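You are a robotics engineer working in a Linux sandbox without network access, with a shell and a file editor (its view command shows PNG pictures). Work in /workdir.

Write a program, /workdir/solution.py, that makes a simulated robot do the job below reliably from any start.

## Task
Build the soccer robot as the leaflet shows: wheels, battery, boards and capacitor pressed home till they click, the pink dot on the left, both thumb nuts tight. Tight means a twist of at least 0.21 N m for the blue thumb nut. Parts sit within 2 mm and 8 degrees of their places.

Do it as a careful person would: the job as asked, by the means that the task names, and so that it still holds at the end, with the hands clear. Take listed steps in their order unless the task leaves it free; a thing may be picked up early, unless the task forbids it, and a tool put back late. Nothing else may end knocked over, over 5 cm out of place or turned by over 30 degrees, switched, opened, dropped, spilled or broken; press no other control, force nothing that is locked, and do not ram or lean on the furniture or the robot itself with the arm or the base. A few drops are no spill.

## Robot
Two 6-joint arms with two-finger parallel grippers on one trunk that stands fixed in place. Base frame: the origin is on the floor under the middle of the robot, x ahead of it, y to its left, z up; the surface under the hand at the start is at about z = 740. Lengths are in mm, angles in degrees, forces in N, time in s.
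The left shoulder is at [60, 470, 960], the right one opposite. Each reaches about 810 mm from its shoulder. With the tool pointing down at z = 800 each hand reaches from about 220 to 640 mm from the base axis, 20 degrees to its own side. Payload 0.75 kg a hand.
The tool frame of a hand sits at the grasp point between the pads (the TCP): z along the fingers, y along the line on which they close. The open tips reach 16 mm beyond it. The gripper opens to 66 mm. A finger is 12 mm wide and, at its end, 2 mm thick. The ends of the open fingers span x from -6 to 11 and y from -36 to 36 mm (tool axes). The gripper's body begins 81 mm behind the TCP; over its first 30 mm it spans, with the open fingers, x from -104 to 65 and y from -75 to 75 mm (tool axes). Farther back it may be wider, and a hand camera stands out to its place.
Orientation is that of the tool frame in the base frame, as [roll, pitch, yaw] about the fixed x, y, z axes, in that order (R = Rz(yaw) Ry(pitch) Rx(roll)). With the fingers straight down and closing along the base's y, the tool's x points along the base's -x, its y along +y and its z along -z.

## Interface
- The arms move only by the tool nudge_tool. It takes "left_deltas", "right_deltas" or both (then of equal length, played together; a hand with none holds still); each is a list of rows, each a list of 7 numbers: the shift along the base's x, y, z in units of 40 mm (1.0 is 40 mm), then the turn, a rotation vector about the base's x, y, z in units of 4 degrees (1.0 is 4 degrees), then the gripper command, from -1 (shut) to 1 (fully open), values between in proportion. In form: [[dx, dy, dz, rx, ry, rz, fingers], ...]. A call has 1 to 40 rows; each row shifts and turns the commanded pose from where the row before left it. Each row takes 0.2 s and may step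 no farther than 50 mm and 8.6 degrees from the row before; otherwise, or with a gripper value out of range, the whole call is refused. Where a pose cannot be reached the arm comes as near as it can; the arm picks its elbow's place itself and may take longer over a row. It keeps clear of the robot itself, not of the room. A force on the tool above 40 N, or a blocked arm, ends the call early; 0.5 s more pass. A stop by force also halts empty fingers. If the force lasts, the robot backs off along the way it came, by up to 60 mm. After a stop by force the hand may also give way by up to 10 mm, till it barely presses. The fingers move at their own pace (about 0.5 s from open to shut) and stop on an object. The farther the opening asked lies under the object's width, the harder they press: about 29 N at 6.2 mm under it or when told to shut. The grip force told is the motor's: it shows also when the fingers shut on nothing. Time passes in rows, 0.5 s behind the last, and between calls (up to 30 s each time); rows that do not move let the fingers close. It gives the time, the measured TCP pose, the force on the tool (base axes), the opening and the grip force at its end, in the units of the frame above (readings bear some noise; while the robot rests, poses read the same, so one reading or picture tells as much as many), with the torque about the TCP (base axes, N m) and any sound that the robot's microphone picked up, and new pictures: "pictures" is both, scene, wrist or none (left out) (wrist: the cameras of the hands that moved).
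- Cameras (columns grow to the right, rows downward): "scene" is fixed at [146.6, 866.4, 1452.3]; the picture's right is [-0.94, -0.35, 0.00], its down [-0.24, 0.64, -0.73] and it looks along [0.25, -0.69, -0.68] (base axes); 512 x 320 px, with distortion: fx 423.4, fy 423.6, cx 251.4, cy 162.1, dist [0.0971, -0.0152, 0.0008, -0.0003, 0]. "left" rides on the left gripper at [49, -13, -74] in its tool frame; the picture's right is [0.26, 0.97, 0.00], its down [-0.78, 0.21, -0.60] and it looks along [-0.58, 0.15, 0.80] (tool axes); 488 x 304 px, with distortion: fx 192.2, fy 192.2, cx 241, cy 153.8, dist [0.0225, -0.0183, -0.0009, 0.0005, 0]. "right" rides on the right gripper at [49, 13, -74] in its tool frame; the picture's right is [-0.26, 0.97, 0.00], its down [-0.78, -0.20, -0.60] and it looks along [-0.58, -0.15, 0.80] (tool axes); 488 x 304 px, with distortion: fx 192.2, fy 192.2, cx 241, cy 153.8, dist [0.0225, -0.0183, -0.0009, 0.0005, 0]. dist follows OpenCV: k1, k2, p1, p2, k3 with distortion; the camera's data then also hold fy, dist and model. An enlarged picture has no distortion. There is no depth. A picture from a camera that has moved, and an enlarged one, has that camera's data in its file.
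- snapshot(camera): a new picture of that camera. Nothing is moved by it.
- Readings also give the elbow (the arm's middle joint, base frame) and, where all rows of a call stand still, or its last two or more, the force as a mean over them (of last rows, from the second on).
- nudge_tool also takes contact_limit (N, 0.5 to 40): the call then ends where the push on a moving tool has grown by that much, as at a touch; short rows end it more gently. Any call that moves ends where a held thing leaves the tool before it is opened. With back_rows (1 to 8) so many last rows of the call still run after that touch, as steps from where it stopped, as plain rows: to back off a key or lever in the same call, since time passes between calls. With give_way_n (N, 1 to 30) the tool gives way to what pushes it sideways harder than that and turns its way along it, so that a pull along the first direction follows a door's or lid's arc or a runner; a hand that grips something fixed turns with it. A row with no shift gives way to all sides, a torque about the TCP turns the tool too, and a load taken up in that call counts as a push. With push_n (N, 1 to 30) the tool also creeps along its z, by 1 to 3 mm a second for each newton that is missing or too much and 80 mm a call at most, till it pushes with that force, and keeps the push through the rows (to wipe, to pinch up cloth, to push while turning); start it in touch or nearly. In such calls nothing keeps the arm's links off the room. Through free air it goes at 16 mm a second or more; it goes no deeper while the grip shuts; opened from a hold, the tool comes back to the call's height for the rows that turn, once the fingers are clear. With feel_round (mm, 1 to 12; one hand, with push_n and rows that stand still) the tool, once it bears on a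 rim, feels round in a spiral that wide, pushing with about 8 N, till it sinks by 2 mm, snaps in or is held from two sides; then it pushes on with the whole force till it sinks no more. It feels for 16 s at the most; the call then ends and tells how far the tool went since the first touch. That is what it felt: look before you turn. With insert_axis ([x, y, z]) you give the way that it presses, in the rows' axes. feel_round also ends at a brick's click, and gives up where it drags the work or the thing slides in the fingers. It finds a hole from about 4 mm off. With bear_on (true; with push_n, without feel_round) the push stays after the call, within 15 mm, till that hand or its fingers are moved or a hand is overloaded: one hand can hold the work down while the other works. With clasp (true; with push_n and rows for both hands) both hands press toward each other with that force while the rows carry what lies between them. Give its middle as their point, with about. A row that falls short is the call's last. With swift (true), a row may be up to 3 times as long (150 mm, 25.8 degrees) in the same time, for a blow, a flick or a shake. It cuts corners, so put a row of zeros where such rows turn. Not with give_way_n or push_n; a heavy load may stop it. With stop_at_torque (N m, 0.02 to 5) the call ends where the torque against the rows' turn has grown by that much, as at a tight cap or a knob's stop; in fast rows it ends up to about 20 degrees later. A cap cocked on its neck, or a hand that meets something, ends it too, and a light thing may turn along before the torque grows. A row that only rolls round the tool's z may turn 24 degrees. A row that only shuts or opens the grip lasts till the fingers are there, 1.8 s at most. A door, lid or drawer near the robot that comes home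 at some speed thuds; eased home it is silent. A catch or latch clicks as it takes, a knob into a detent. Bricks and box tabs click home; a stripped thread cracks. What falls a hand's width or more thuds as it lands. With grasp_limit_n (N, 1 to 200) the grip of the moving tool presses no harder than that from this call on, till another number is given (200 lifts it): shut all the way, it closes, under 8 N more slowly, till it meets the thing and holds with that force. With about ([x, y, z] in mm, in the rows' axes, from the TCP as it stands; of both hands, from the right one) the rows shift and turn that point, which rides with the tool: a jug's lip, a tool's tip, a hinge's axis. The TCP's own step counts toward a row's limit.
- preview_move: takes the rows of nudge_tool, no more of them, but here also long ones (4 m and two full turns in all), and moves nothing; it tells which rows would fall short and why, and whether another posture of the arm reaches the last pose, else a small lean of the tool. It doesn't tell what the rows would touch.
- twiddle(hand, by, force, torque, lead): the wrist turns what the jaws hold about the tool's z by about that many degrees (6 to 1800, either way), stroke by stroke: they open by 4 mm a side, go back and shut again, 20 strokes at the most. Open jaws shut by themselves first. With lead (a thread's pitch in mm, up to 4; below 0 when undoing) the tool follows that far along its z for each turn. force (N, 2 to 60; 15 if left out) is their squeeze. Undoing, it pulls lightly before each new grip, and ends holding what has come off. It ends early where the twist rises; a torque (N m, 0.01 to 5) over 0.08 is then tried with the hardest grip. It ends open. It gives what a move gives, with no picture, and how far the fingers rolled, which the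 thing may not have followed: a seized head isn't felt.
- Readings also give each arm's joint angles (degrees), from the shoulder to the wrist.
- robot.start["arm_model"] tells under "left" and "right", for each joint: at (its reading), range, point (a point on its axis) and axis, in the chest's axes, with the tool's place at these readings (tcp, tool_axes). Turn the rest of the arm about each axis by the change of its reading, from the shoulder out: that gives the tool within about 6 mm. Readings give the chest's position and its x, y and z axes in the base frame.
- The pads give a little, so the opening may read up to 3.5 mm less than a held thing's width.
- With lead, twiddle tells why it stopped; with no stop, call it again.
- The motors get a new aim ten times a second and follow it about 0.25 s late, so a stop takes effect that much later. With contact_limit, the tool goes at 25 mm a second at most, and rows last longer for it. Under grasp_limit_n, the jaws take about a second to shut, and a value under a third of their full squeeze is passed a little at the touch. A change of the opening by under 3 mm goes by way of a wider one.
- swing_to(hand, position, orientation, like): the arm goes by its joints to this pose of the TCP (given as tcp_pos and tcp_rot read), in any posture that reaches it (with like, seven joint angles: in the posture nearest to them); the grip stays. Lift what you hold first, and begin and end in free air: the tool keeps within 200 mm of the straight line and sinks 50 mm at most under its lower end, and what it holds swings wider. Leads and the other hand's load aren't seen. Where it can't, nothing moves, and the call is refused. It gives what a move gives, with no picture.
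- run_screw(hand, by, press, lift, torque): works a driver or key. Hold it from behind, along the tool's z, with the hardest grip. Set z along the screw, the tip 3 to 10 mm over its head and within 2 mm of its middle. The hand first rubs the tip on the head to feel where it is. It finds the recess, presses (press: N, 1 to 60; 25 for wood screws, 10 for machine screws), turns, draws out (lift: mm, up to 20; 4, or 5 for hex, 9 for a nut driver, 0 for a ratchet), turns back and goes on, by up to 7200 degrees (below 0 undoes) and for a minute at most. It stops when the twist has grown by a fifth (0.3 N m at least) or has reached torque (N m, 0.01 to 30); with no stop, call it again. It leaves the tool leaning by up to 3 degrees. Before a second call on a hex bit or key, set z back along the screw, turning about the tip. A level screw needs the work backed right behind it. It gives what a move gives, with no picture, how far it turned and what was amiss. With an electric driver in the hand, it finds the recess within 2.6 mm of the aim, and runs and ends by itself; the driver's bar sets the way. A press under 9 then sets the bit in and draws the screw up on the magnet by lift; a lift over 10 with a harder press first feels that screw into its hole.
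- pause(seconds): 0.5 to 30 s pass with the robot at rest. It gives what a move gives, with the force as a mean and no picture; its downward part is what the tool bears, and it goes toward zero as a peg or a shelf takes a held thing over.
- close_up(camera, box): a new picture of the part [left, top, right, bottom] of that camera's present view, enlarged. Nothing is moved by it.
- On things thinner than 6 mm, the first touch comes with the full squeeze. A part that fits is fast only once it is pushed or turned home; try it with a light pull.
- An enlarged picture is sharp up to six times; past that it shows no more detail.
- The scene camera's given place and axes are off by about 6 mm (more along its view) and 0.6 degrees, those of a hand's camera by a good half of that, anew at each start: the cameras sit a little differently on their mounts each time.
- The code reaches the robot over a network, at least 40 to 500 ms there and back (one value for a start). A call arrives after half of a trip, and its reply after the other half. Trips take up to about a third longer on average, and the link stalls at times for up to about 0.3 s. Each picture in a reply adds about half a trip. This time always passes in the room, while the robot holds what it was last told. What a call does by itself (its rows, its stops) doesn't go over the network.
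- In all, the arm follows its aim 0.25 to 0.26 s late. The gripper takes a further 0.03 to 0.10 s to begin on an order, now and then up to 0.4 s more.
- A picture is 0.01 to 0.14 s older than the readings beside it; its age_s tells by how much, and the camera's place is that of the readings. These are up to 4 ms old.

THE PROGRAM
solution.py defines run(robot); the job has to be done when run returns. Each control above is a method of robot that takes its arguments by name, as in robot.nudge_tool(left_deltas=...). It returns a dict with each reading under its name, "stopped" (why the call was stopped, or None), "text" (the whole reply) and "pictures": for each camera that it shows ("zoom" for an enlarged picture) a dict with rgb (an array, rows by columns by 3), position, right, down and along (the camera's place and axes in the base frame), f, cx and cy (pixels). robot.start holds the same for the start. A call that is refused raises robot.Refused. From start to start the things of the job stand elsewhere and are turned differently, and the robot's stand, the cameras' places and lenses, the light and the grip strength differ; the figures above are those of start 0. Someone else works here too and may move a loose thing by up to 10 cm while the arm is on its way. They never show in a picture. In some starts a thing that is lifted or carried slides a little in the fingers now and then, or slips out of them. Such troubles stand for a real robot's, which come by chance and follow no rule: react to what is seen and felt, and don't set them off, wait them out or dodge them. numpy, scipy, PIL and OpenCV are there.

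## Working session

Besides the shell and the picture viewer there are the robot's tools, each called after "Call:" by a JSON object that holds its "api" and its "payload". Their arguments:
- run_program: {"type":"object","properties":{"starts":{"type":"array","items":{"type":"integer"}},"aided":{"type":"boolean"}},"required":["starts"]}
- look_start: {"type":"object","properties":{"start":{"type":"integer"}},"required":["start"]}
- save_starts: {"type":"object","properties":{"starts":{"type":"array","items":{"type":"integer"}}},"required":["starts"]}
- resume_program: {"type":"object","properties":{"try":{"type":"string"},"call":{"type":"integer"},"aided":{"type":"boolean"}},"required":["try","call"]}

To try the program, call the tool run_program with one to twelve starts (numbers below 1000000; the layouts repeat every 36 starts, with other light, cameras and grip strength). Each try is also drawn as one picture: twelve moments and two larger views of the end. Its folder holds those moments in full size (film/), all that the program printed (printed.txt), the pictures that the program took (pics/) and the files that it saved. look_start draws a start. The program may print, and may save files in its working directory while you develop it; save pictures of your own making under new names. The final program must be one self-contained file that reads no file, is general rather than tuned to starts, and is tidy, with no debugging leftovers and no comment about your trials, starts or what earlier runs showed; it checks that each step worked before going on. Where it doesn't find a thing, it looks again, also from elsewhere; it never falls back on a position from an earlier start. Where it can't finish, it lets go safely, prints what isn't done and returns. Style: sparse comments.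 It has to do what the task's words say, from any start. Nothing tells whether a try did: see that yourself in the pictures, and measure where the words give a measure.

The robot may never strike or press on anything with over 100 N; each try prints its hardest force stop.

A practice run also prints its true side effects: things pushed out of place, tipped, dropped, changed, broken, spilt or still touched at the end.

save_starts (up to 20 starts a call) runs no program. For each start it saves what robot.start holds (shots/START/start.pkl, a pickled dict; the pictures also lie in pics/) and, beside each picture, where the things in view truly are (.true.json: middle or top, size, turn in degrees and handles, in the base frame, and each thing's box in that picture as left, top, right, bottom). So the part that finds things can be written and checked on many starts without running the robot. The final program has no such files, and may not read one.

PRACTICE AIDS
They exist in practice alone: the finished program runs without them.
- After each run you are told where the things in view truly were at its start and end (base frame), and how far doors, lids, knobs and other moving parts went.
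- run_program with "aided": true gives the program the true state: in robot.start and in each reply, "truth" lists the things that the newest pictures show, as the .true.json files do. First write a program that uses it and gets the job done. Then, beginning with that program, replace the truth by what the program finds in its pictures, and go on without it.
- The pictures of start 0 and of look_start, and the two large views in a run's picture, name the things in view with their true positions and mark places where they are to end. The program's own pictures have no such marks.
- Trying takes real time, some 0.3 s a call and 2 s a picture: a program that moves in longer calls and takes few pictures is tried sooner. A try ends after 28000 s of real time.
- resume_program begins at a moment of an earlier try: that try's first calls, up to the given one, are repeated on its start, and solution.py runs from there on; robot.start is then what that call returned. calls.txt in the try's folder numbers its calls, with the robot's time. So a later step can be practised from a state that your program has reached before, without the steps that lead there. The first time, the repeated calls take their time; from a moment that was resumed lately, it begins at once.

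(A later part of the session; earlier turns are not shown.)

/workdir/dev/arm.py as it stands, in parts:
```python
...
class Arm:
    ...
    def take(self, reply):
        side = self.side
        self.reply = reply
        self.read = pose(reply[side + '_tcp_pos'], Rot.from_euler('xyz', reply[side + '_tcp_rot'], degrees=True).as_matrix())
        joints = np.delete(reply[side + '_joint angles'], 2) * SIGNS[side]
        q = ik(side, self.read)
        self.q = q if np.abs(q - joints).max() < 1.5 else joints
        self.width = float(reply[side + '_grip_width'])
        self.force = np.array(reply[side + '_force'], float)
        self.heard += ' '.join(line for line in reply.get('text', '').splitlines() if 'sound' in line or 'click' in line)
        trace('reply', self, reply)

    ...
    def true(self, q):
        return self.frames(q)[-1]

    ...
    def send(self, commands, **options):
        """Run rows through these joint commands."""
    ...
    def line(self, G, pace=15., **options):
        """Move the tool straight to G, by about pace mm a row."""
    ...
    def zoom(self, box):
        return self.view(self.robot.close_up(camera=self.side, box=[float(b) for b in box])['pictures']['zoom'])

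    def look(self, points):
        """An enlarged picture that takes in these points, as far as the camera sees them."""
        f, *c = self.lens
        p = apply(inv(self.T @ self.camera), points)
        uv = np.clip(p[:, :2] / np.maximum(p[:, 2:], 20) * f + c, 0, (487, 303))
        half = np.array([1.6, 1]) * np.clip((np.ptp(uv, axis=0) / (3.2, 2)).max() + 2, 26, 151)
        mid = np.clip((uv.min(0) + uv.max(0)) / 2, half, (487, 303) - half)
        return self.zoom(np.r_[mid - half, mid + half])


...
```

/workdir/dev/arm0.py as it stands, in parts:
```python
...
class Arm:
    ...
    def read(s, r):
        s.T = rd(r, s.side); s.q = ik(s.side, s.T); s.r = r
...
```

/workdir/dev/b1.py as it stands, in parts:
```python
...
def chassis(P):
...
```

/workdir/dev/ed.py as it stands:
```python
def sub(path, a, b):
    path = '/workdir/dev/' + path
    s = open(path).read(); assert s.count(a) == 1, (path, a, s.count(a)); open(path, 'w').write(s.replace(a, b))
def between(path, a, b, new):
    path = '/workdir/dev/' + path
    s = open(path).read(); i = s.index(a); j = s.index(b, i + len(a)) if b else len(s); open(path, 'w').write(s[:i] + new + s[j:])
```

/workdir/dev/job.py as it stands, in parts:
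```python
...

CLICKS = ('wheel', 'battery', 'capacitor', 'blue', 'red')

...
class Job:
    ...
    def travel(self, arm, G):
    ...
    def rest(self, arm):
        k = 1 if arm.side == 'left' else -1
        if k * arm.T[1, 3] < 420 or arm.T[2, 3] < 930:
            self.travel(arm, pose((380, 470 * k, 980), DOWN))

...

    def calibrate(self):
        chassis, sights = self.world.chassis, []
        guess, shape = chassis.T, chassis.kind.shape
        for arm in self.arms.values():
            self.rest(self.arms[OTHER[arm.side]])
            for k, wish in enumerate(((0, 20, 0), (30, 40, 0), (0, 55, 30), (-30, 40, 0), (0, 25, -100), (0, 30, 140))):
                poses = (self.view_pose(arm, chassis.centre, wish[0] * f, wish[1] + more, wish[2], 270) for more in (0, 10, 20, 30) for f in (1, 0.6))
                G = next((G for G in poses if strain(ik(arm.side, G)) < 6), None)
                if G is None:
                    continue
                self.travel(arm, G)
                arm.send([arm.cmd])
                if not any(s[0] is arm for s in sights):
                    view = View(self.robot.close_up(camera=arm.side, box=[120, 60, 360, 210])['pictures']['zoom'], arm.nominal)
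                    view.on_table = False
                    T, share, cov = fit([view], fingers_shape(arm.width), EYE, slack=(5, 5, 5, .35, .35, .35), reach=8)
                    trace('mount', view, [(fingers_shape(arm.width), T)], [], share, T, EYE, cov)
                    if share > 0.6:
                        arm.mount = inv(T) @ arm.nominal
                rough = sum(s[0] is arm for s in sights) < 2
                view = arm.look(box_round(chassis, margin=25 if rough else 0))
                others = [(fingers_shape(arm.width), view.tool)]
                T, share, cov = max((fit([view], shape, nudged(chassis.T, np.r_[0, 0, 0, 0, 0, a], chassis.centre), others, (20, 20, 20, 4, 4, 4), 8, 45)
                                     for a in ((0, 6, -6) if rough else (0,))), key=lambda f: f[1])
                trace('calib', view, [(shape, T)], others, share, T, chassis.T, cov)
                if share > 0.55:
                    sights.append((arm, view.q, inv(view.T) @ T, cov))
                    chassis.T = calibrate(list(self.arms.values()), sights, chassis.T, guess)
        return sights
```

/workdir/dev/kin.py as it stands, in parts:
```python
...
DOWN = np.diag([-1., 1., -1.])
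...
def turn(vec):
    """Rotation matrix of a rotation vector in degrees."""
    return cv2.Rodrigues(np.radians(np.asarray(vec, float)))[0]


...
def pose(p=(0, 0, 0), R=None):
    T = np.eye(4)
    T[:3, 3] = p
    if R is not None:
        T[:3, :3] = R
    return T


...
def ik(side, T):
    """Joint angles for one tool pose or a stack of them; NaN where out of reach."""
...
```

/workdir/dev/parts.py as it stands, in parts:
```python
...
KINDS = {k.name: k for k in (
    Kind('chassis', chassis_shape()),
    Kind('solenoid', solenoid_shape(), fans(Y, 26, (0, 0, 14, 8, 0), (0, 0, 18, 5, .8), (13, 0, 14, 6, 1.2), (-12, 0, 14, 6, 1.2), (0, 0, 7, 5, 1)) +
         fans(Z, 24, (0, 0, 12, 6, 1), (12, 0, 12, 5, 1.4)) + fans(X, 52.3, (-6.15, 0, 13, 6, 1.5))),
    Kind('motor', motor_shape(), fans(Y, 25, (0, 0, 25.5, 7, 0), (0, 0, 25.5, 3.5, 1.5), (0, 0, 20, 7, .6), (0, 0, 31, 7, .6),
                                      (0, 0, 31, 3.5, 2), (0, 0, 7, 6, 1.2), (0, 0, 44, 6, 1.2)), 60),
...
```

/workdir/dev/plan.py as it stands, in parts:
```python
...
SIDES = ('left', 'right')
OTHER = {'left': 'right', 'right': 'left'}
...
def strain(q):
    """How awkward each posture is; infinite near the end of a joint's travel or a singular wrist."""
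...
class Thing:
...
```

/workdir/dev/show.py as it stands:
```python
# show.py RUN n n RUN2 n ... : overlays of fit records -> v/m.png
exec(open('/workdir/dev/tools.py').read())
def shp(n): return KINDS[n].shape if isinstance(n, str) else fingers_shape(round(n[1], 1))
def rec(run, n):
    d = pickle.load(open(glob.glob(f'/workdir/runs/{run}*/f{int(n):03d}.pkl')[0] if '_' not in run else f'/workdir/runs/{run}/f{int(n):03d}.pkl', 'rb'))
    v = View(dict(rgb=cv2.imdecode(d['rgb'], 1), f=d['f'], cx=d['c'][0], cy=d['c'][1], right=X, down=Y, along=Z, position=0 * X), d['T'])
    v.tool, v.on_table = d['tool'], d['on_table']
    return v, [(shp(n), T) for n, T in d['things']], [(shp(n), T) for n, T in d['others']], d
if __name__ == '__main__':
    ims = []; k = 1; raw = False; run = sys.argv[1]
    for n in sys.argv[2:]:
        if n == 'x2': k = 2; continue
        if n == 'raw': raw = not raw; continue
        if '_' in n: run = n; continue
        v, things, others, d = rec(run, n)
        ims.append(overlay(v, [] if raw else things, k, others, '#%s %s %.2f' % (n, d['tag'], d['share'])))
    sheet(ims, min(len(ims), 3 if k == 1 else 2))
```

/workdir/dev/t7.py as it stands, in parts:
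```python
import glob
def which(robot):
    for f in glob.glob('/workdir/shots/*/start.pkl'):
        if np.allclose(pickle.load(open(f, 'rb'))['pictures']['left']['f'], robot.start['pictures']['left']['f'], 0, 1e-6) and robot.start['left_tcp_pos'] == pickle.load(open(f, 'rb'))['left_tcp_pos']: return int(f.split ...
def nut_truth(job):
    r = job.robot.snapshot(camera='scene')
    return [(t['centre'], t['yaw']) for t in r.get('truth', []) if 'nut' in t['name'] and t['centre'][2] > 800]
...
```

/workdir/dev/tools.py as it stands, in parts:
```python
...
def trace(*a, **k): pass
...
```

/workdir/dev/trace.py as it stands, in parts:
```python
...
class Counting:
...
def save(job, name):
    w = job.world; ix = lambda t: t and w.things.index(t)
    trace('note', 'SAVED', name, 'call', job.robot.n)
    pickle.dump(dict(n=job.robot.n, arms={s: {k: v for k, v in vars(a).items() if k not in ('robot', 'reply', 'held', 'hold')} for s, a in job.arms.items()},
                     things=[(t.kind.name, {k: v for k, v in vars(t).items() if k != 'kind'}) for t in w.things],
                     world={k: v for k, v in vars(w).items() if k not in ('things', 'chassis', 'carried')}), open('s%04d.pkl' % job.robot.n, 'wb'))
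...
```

```bash
cd /workdir; W=150 ./lg 028_start144 "calib\|route" | tail -52; grep -h "heard" runs/028*/log.txt | sed 's/^[0-9]* *//' | cut -c1-60 | sort | uniq -c | sort -rn | head -5
```

```text
132 WAY capacitor right 0.7 True None [0.5 0.1 -0.9 -6.7 -1.8 41.9]
144 #26 find 0.96 moved [-0.2 2.4 0.8] [0.3 0.5 0 ] sd 4.99
146 #27 find 1.00 moved [0.1 0 -0.2] [0 0 -0.] sd 2.0
149 gripped capacitor 20.5 22 [-0.8 -1. 0.9 -0.1 0.1 -0.1]
151 #28 find 1.00 moved [0.3 -0.7 0.6] [-0.4 -0.2 0 ] sd 1.07
151 WAY capacitor right 0.4 True None [0.5 0.1 -0.9 -7.9 -2.1 40.5]
158 #29 sight 0.83 moved [-0.2 -0.9 0.3] [-0.1 0 0.1] sd 0.2
158 #30 find 1.00 moved [0 0 0.4] [0 0 0.] sd 2.0
160 near 5.1 [1.5 2.9 0 ] [0.2 -0.2 0.1] [-5.1 -9.9 0.7]
160 #31 sight 0.86 moved [-0.2 -1.2 -0.3] [-0.1 0.2 0.1] sd 0.18
160 #32 find 1.00 moved [0 0 0.2] [0 0 -0.] sd 2.01
161 near 1.2 [1.3 1.5 0 ] [0.3 -0.2 0.1] [-7.7 -16.2 -0.1]
163 #33 sight 0.85 moved [-0.3 -0.8 0 ] [-0.1 0.1 0.2] sd 0.18
163 #34 find 1.00 moved [0 0 -0.2] [-0.1 0 0 ] sd 2.0
165 near 11.5 [-0.5 1.4 0 ] [-0.2 0.2 0.3] [8.2 17.4 -2.5]
165 #35 sight 0.86 moved [-0.2 -0.7 0.3] [-0.1 0.1 0.1] sd 0.17
165 #36 find 1.00 moved [0 0 0.2] [0 0 -0.] sd 2.01
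166 near 5.8 [0.6 0.4 0 ] [-0.9 0.3 -0.2] [7.7 17.6 -2. ]
168 near 1.8 [0.9 0.1 0 ] [-1.4 0.3 -0.3] [7.1 15.2 -2.4]
169 down 5.5 [-0.7 0.4 0 0.3 -0.1 0.2] [-7.2 -15.4 0.5] 
170 down 0.1 [0 0.3 0 0 -0.1 0.1] [-0.7 -0.8 5. ] 
171 push 5 [0.5 0.5 1.8 0.1 0.1 -0.1] [-0.2 -1.4 7.4] None
172 push 9 [0.3 0.6 2.9 0 0.3 0 ] [-0.7 -5.4 11.2] None
173 ~ heard: snap
173 push 13 [0.2 1.8 6.3 0.4 0.2 0.1] [3.5 5.7 13.4] None
175 push 17 [0.7 1.7 6.6 0.5 0 0 ] [-1.7 -5.1 15.4] None
176 push 21 [0.7 1.7 6.9 0.5 0.1 0 ] [6.8 15.1 25.7] None
177 push 25 [1.3 2.1 7.3 0.6 0 0 ] [2.7 3.5 25.5] None
183 #37 sight 0.49 moved [0.2 -0.4 -0.3] [-0.5 -0.2 0.5] sd 0.27
183 SAVED capacitor call 104
183 WAY blue right 0.9 True None [0 0.5 -0.9 0 -6.4 43.1]
196 #38 find 0.49 moved [-0.1 -0.6 -0.3] [0 0 2.] sd 1.38
198 #39 find 0.60 moved [0.1 -0.7 -0.2] [0.1 0.1 -1.5] sd 0.94
203 gripped blue 3.4 1.6 [-0.2 0.2 -0.1 -0.1 0.1 -0.3]
205 #40 find 0.83 moved [1.2 3.2 0.6] [-0.9 -0.5 0.8] sd 0.81
205 WAY blue right 0.5 True None [0 0.5 -0.9 -1.2 -10.1 42.5]
212 #41 sight 0.48 moved [-0.8 -0.6 0.1] [0.3 -0.6 1.2] sd 0.44
Traceback (most recent call last):
 File "solution.py", line 1881, in run
 thing = job.fit_one(name); del job.world.goals; save(job, name)
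 File "solution.py", line 1699, in fit_one
 self.put(arm, way.goal)
 ~~~~~~~~^^^^^^^^^^^^^^^
 File "solution.py", line 1655, in put
 G, lead, aside, fix = self.approach(arm, place.part, goal, fix, watcher)
 ~~~~~~~~~~~~~^^^^^^^^^^^^^^^^^^^^^^^^^^^^^^^^^^^^^
 File "solution.py", line 1600, in approach
 G, lead, fix = self.aim_at(arm, seat, way, fix, watcher)
 ~~~~~~~~~~~^^^^^^^^^^^^^^^^^^^^^^^^^^^^^^
 File "solution.py", line 1584, in aim_at
 raise Trouble('the chassis is not where it was')
<run_path>.Trouble: the chassis is not where it was
      4 ~ heard: snap
```

```bash
cd /workdir; ./py dev/show.py 028_start144 38 39 40 raw 38 39 40 26 27 28
```

```text
(no output)
```

View /workdir/v/m.png

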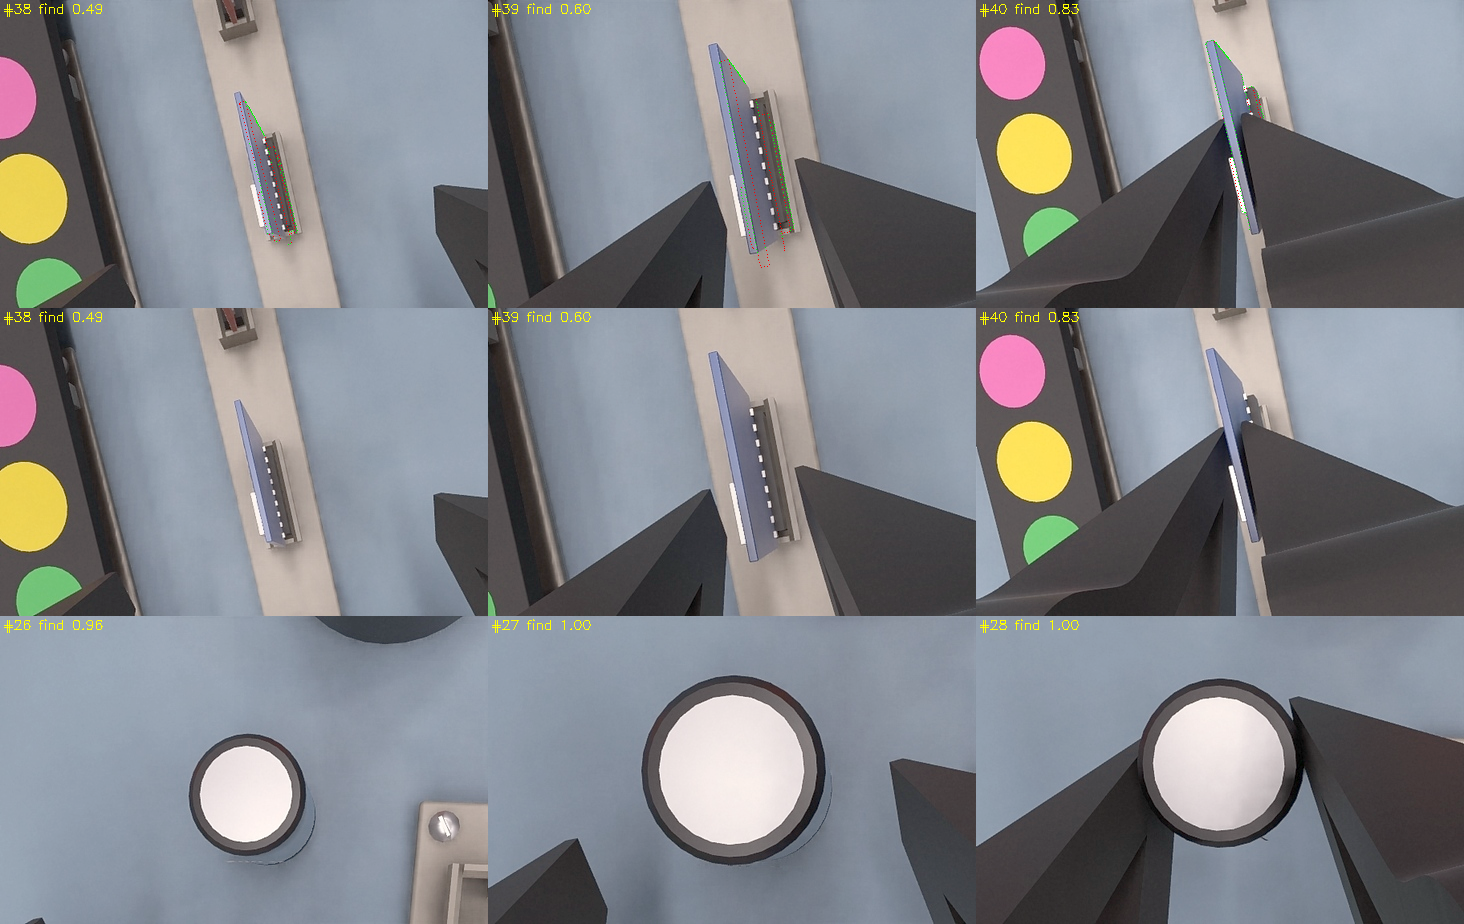

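```bash
cd /workdir; cat > dev/x.py <<'E'
import json,glob,collections,numpy as np
D=collections.defaultdict(collections.Counter)
for s in range(20):
    seen={}
    for f in glob.glob(f'shots/{s}/pics/*.true.json'):
        for t in json.load(open(f))['things']: seen[t['name'],tuple(t['centre'])]=t
    for t in seen.values():
        D[t['name']][(round(t['tilt']/3)*3, round(t['centre'][2]))]+=1
for k,v in D.items(): print(k, dict(v))
print(json.load(open('shots/0/pics/000_scene.true.json'))['things'][0])
E
./py dev/x.py; grep -n "find\|after" runs/028_start72/log.txt | sed -n '8,22p' | cut -c1-60
```

```text
gear motor {(0, 774): 77, (90, 752): 1, (0, 778): 1}
kicker solenoid {(0, 752): 19, (0, 753): 1}
green circuit deck {(0, 766): 14, (9, 762): 1, (9, 765): 1, (12, 765): 1, (9, 764): 1, (12, 766): 2}
black marker bar {(0, 756): 20}
white spacer {(0, 760): 40}
yellow robot wheel {(0, 748): 79}
orange battery {(0, 753): 20}
red driver board {(0, 768): 20}
blue control board {(0, 768): 19}
black capacitor {(0, 762): 1, (90, 751): 1, (0, 766): 1}
{'name': 'gear motor', 'centre': [363.0, 320.0, 774.0], 'size': [25.0, 25.0, 68.0], 'yaw': -22.0, 'tilt': 0, 'foot_top_z': [740.0, 808.0], 'box': [236, 198, 249, 224]}
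34:157 #22 find 0.88 moved [ 0.1 -0.1 -0.1] [-0. -0. -0.] sd
47:174 #24 find 0.81 moved [-0.3 -0.4  0.6] [ 1.1  1.1 -0.3]
48:174 after 0.81 [ 0.3  0.4 -0.6 -1.1 -1.1  0.3] along -0.6
51:191 #25 find 0.80 moved [-1.2  1.7 -0.6] [-0.2  0.   1.7]
52:193 #26 find 0.67 moved [-0.3 -0.3  0.5] [-0.1  0.1 -0.2]
54:198 #27 find 0.76 moved [0.4 0.1 0.7] [0.7 0.7 0.4] sd 0.
57:208 #29 find 0.83 moved [-0.3 -0.1  0.1] [0.2 0.5 0.3] sd
60:210 #31 find 0.76 moved [-0. -0.  0.] [-0.2  0.  -0.1] sd
76:230 #33 find 0.90 moved [-0.4 -0.1  0.1] [ 1.   0.3 -0.6]
77:230 after 0.90 [ 0.4  0.1 -0.1 -0.6 -0.6  0.6] along 0.2
80:248 #34 find 0.79 moved [-4.5 -0.1 -0.6] [ 0.2 -0.4 -0. ]
81:250 #35 find 0.76 moved [0.4 0.1 0.5] [0.  0.1 0. ] sd 2.
83:254 #36 find 0.87 moved [0.3 1.  1. ] [-0.9  0.3 -0. ] sd
88:286 #39 find 0.93 moved [-0.5 -0.3  1.1] [-0.2 -0.4  0.1]
91:293 #41 find 0.91 moved [-0.1 -0.1  0.1] [-0.2  0.1 -0.2]
```

```bash
cd /workdir; ./py dev/show.py 028_start72 raw 26 29 33; ls v | head -50
```

```text
all.png
arms0.pkl
cal0.pkl
ch0.pkl
ch1.pkl
ch2.pkl
dk1.pkl
m.png
parts.png
s0.png
s1.png
```

View /workdir/v/m.png

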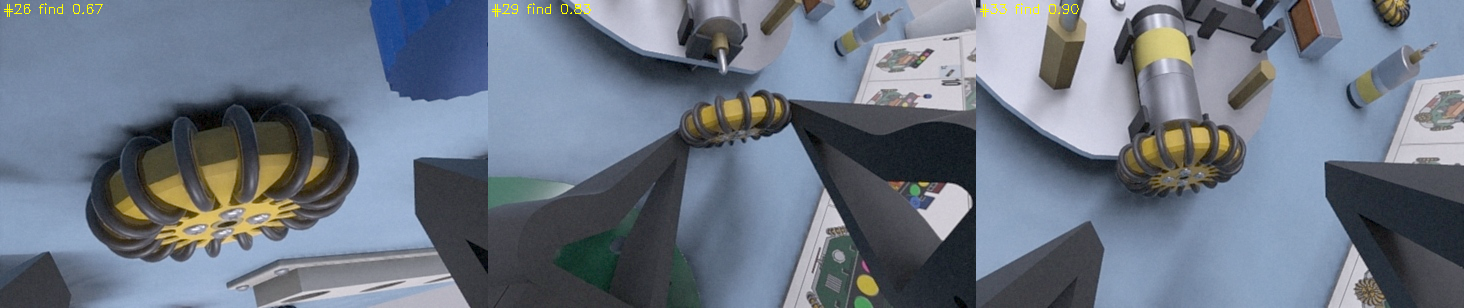

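```bash
cd /workdir; cat > dev/x.py <<'E'
exec(open('dev/ed.py').read())
sub('dev/arm.py', """' '.join(line for line in reply.get('text', '').splitlines() if 'sound' in line or 'click' in line)""", """' '.join(line for line in reply.get('text', '').splitlines() if line.startswith('heard'))""")
sub('dev/arm.py', '''    def look(self, points):''', '''    def panorama(self):
        """The camera's whole view, put together from four enlarged pictures."""
        tiles = [[self.zoom((x, y, x + 244, y + 152)) for x in (0, 244)] for y in (0, 152)]
        view = tiles[0][0]
        trace('note', 'tiles', [(t.f, t.c) for row in tiles for t in row])
        view.rgb = np.vstack([np.hstack([t.rgb for t in row]) for row in tiles])
        view.size = np.array(view.rgb.shape[1::-1])
        return view

    def look(self, points):''')
sub('dev/job.py', '''    def calibrate(self):''', '''    def overview(self, side, x, y, tilt):
        arm, k = self.arms[side], 1 if side == 'left' else -1
        self.rest(self.arms[OTHER[side]])
        arm.grip = 1.
        self.travel(arm, pose((x, k * y, 1000), turn(Z * k * (y - 440) / 9) @ turn(-Y * tilt) @ DOWN))
        arm.send([arm.cmd])
        return arm.panorama()

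    def calibrate(self):''')
sub('dev/job.py', '''CLICKS = (''', '''OVERVIEWS = ((290, 440, 0), (450, 440, 8), (610, 420, 22), (580, 150, 25), (440, 150, 8), (280, 170, 0))
CLICKS = (''')
E
./py dev/x.py; cat > dev/t9.py <<'E'
def run(robot):
    job = Job(Counting(robot)); w = job.world
    views = [job.overview(s, *o) for s in SIDES for o in OVERVIEWS]
    c = np.array(next(t for t in robot.start['truth'] if 'red driver' in t['name'])['centre']) if 0 else None
    n = which(robot); import json
    T = [t for f in ('scene', 'left', 'right') for t in json.load(open('/workdir/shots/%d/pics/000_%s.true.json' % (n, f)))['things']]
    o = np.round((np.array(next(t for t in T if 'red driver' in t['name'])['centre']) - (394, -153, 768)) / 50) * 50
    w.chassis = Thing(KINDS['chassis'], pose(o + (450, 40, 774.5))); w.things.append(w.chassis); w.chassis.fitted = True
    sights = job.calibrate(); save(job, 'cal')
    pickle.dump(dict(views=[dict(rgb=cv2.imencode('.jpg', v.rgb, [1, 97])[1], f=v.f, c=v.c, q=v.q, side=v.arm.side, width=v.width) for v in views], n=job.robot.n,
        sights=[(a.side, *r) for a, *r in sights]), open('views.pkl', 'wb'))
    print(CLOCK[0], len(sights), (w.chassis.T[:3, 3] - o - (450, 40, 774.5)).round(1))
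E
./mk t9.py; cat > dev/x.py <<'E'
exec(open('dev/tools.py').read())
for x,y,t in OVERVIEWS: 
    q=ik('left',pose((x, y, 1000), turn(Z * (y - 440) / 9) @ turn(-Y * t) @ DOWN)); print(q, strain(q))
E
./py dev/x.py
```

```text
Traceback (most recent call last):
  File "/workdir/dev/x.py", line 2, in <module>
    sub('dev/arm.py', """' '.join(line for line in reply.get('text', '').splitlines() if 'sound' in line or 'click' in line)""", """' '.join(line for line in reply.get('text', '').splitlines() if line.startswith('heard'))""")
    ~~~^^^^^^^^^^^^^^^^^^^^^^^^^^^^^^^^^^^^^^^^^^^^^^^^^^^^^^^^^^^^^^^^^^^^^^^^^^^^^^^^^^^^^^^^^^^^^^^^^^^^^^^^^^^^^^^^^^^^^^^^^^^^^^^^^^^^^^^^^^^^^^^^^^^^^^^^^^^^^^^^^^^^^^^^^^^^^^^^^^^^^^^^^^^^^^^^^^^^^^^^^^^^^^^^^^^^^^^^^^
  File "<string>", line 3, in sub
FileNotFoundError: [Errno 2] No such file or directory: '/workdir/dev/dev/arm.py'
Traceback (most recent call last):
  File "/workdir/dev/x.py", line 2, in <module>
    for x,y,t in OVERVIEWS:
                 ^^^^^^^^^
NameError: name 'OVERVIEWS' is not defined
```

```bash
cd /workdir; cat dev/ed.py; cat > dev/x.py <<'E'
exec(open('dev/ed.py').read())
sub('arm.py', """' '.join(line for line in reply.get('text', '').splitlines() if 'sound' in line or 'click' in line)""", """' '.join(line for line in reply.get('text', '').splitlines() if line.startswith('heard'))""")
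sub('arm.py', '''    def look(self, points):''', '''    def panorama(self):
        """The camera's whole view, put together from four enlarged pictures."""
        tiles = [[self.zoom((x, y, x + 244, y + 152)) for x in (0, 244)] for y in (0, 152)]
        view = tiles[0][0]
        trace('note', 'tiles', [(t.f, t.c) for row in tiles for t in row])
        view.rgb = np.vstack([np.hstack([t.rgb for t in row]) for row in tiles])
        view.size = np.array(view.rgb.shape[1::-1])
        return view

    def look(self, points):''')
sub('job.py', '''    def calibrate(self):''', '''    def overview(self, side, x, y, tilt):
        arm, k = self.arms[side], 1 if side == 'left' else -1
        self.rest(self.arms[OTHER[side]])
        arm.grip = 1.
        self.travel(arm, pose((x, k * y, 1000), turn(Z * k * (y - 440) / 9) @ turn(-Y * tilt) @ DOWN))
        arm.send([arm.cmd])
        return arm.panorama()

    def calibrate(self):''')
sub('job.py', '''CLICKS = (''', '''OVERVIEWS = ((290, 440, 0), (450, 440, 8), (610, 420, 22), (580, 150, 25), (440, 150, 8), (280, 170, 0))
CLICKS = (''')
E
./py dev/x.py; ./mk t9.py; cat > dev/x.py <<'E'
exec(open('dev/tools.py').read())
for x,y,t in OVERVIEWS: 
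    q=ik('left',pose((x, y, 1000), turn(Z * (y - 440) / 9) @ turn(-Y * t) @ DOWN)); print(q, strain(q))
E
./py dev/x.py
```

```text
def sub(path, a, b):
    path = '/workdir/dev/' + path
    s = open(path).read(); assert s.count(a) == 1, (path, a, s.count(a)); open(path, 'w').write(s.replace(a, b))
def between(path, a, b, new):
    path = '/workdir/dev/' + path
    s = open(path).read(); i = s.index(a); j = s.index(b, i + len(a)) if b else len(s); open(path, 'w').write(s[:i] + new + s[j:])
[ -7.43 -23.01 124.5    0.    78.5   -7.43] 0.0
[-4.73  1.82 99.73  0.7  70.47 -4.92] 0.0
[-5.66 24.37 70.08  1.44 63.6  -3.83] 0.0
[-31.51  36.46  50.59  -0.33  67.96   0.77] 0.0
[-40.57  22.38  70.8    1.18  78.9   -8.49] 0.0
[-53.75   3.33  97.47   0.    79.2  -23.75] 0.0
```

Call:
{"api": "run_program", "payload": {"starts": [2]}}

```text
start 2: the program crashed; ended at 70 s after 76 calls; force stops 0; side effects: none; picture: runs/029_start2/film.png
truly, at the start (base frame, mm): gear motor middle [518.0, 162.0, 774.0], turned 53.0 degrees; gear motor middle [595.0, 144.0, 774.0], turned 154.0 degrees; gear motor middle [274.0, 104.0, 774.0], turned -96.0 degrees; gear motor middle [274.0, -160.0, 774.0], turned -103.0 degrees; kicker solenoid middle [619.0, 392.0, 752.0], turned -87.0 degrees; green circuit deck middle [533.0, -285.0, 766.0], turned -90.0 degrees; black marker bar middle [314.0, -315.0, 756.0], turned -91.0 degrees; white spacer middle [331.0, -169.0, 760.0], turned -121.0 degrees; white spacer middle [584.0, -63.0, 760.0], turned 129.0 degrees; yellow robot wheel middle [363.0, 109.0, 748.0], turned -85.0 degrees; yellow robot wheel middle [313.0, 190.0, 748.0], turned -15.0 degrees; yellow robot wheel middle [343.0, 281.0, 748.0], turned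 164.0 degrees; yellow robot wheel middle [597.0, 259.0, 748.0], turned -93.0 degrees; orange battery middle [555.0, -439.0, 753.0], turned 28.0 degrees; red driver board middle [394.0, -253.0, 768.0], turned -90.0 degrees; blue control board middle [394.0, -329.0, 768.0], turned -90.0 degrees
truly, at the end (base frame, mm): gear motor middle [518.0, 162.0, 774.0], turned 53.0 degrees; gear motor middle [595.0, 144.0, 774.0], turned 154.0 degrees; gear motor middle [274.0, 104.0, 774.0], turned -96.0 degrees; gear motor middle [274.0, -160.0, 774.0], turned -103.0 degrees; kicker solenoid middle [619.0, 392.0, 752.0], turned -87.0 degrees; green circuit deck middle [533.0, -285.0, 766.0], turned -90.0 degrees; black marker bar middle [314.0, -315.0, 756.0], turned -91.0 degrees; white spacer middle [331.0, -169.0, 760.0], turned -121.0 degrees; white spacer middle [584.0, -63.0, 760.0], turned 129.0 degrees; yellow robot wheel middle [363.0, 109.0, 748.0], turned -85.0 degrees; yellow robot wheel middle [313.0, 190.0, 748.0], turned -15.0 degrees; yellow robot wheel middle [343.0, 281.0, 748.0], turned 164.0 degrees; yellow robot wheel middle [597.0, 259.0, 748.0], turned -93.0 degrees; orange battery middle [555.0, -439.0, 753.0], turned 28.0 degrees; red driver board middle [394.0, -253.0, 768.0], turned -90.0 degrees; blue control board middle [394.0, -329.0, 768.0], turned -90.0 degrees
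Traceback (most recent call last):
  File "solution.py", line 1855, in run
    n = which(robot); import json
        ^^^^^
NameError: name 'which' is not defined
```

```bash
cd /workdir; head -3 runs/029_start2/log.txt | cut -c1-400; python3 - <<'E'
s=open('/workdir/dev/t7.py').read(); i=s.index('import glob'); j=s.index('def nut_truth')
open('/workdir/dev/trace.py','a').write(s[i:j]); open('/workdir/dev/t7.py','w').write(s[:i]+s[j:])
E
./mk t9.py; du -sh runs; df -h /workdir | tail -1
```

```text
14 tiles [(362.5, array([482.3, 308.9])), (360.5, array([ -5.5, 308.8])), (361.7, array([482.4,   5.1])), (359.8, array([-5.6,  5.1]))]
19 tiles [(362.5, array([482.3, 308.9])), (360.5, array([ -5.5, 308.8])), (361.7, array([482.4,   5.1])), (359.8, array([-5.6,  5.1]))]
23 tiles [(362.5, array([482.3, 308.9])), (360.5, array([ -5.5, 308.8])), (361.7, array([482.4,   5.1])), (359.8, array([-5.6,  5.1]))]
415M	runs
/dev/vda        252G  1.9G   80G   3% /
```

```bash
cd /workdir; cat > dev/x.py <<'E'
exec(open('dev/ed.py').read())
between('arm.py', '''        trace('note', 'tiles',''', '''        view.size = ''', '''
        def scaled(tile, corner):
            k = view.f / tile.f
            return cv2.warpAffine(tile.rgb, np.c_[k * np.eye(2), view.c - corner * view.size - k * tile.c], tuple(view.size.tolist()),
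                                  flags=cv2.INTER_CUBIC, borderMode=cv2.BORDER_REPLICATE)
        view.rgb = np.vstack([np.hstack([scaled(t, (i, j)) for i, t in enumerate(row)]) for j, row in enumerate(tiles)])
''')
E
./py dev/x.py; ./mk t9.py
```

```text
(no output)
```

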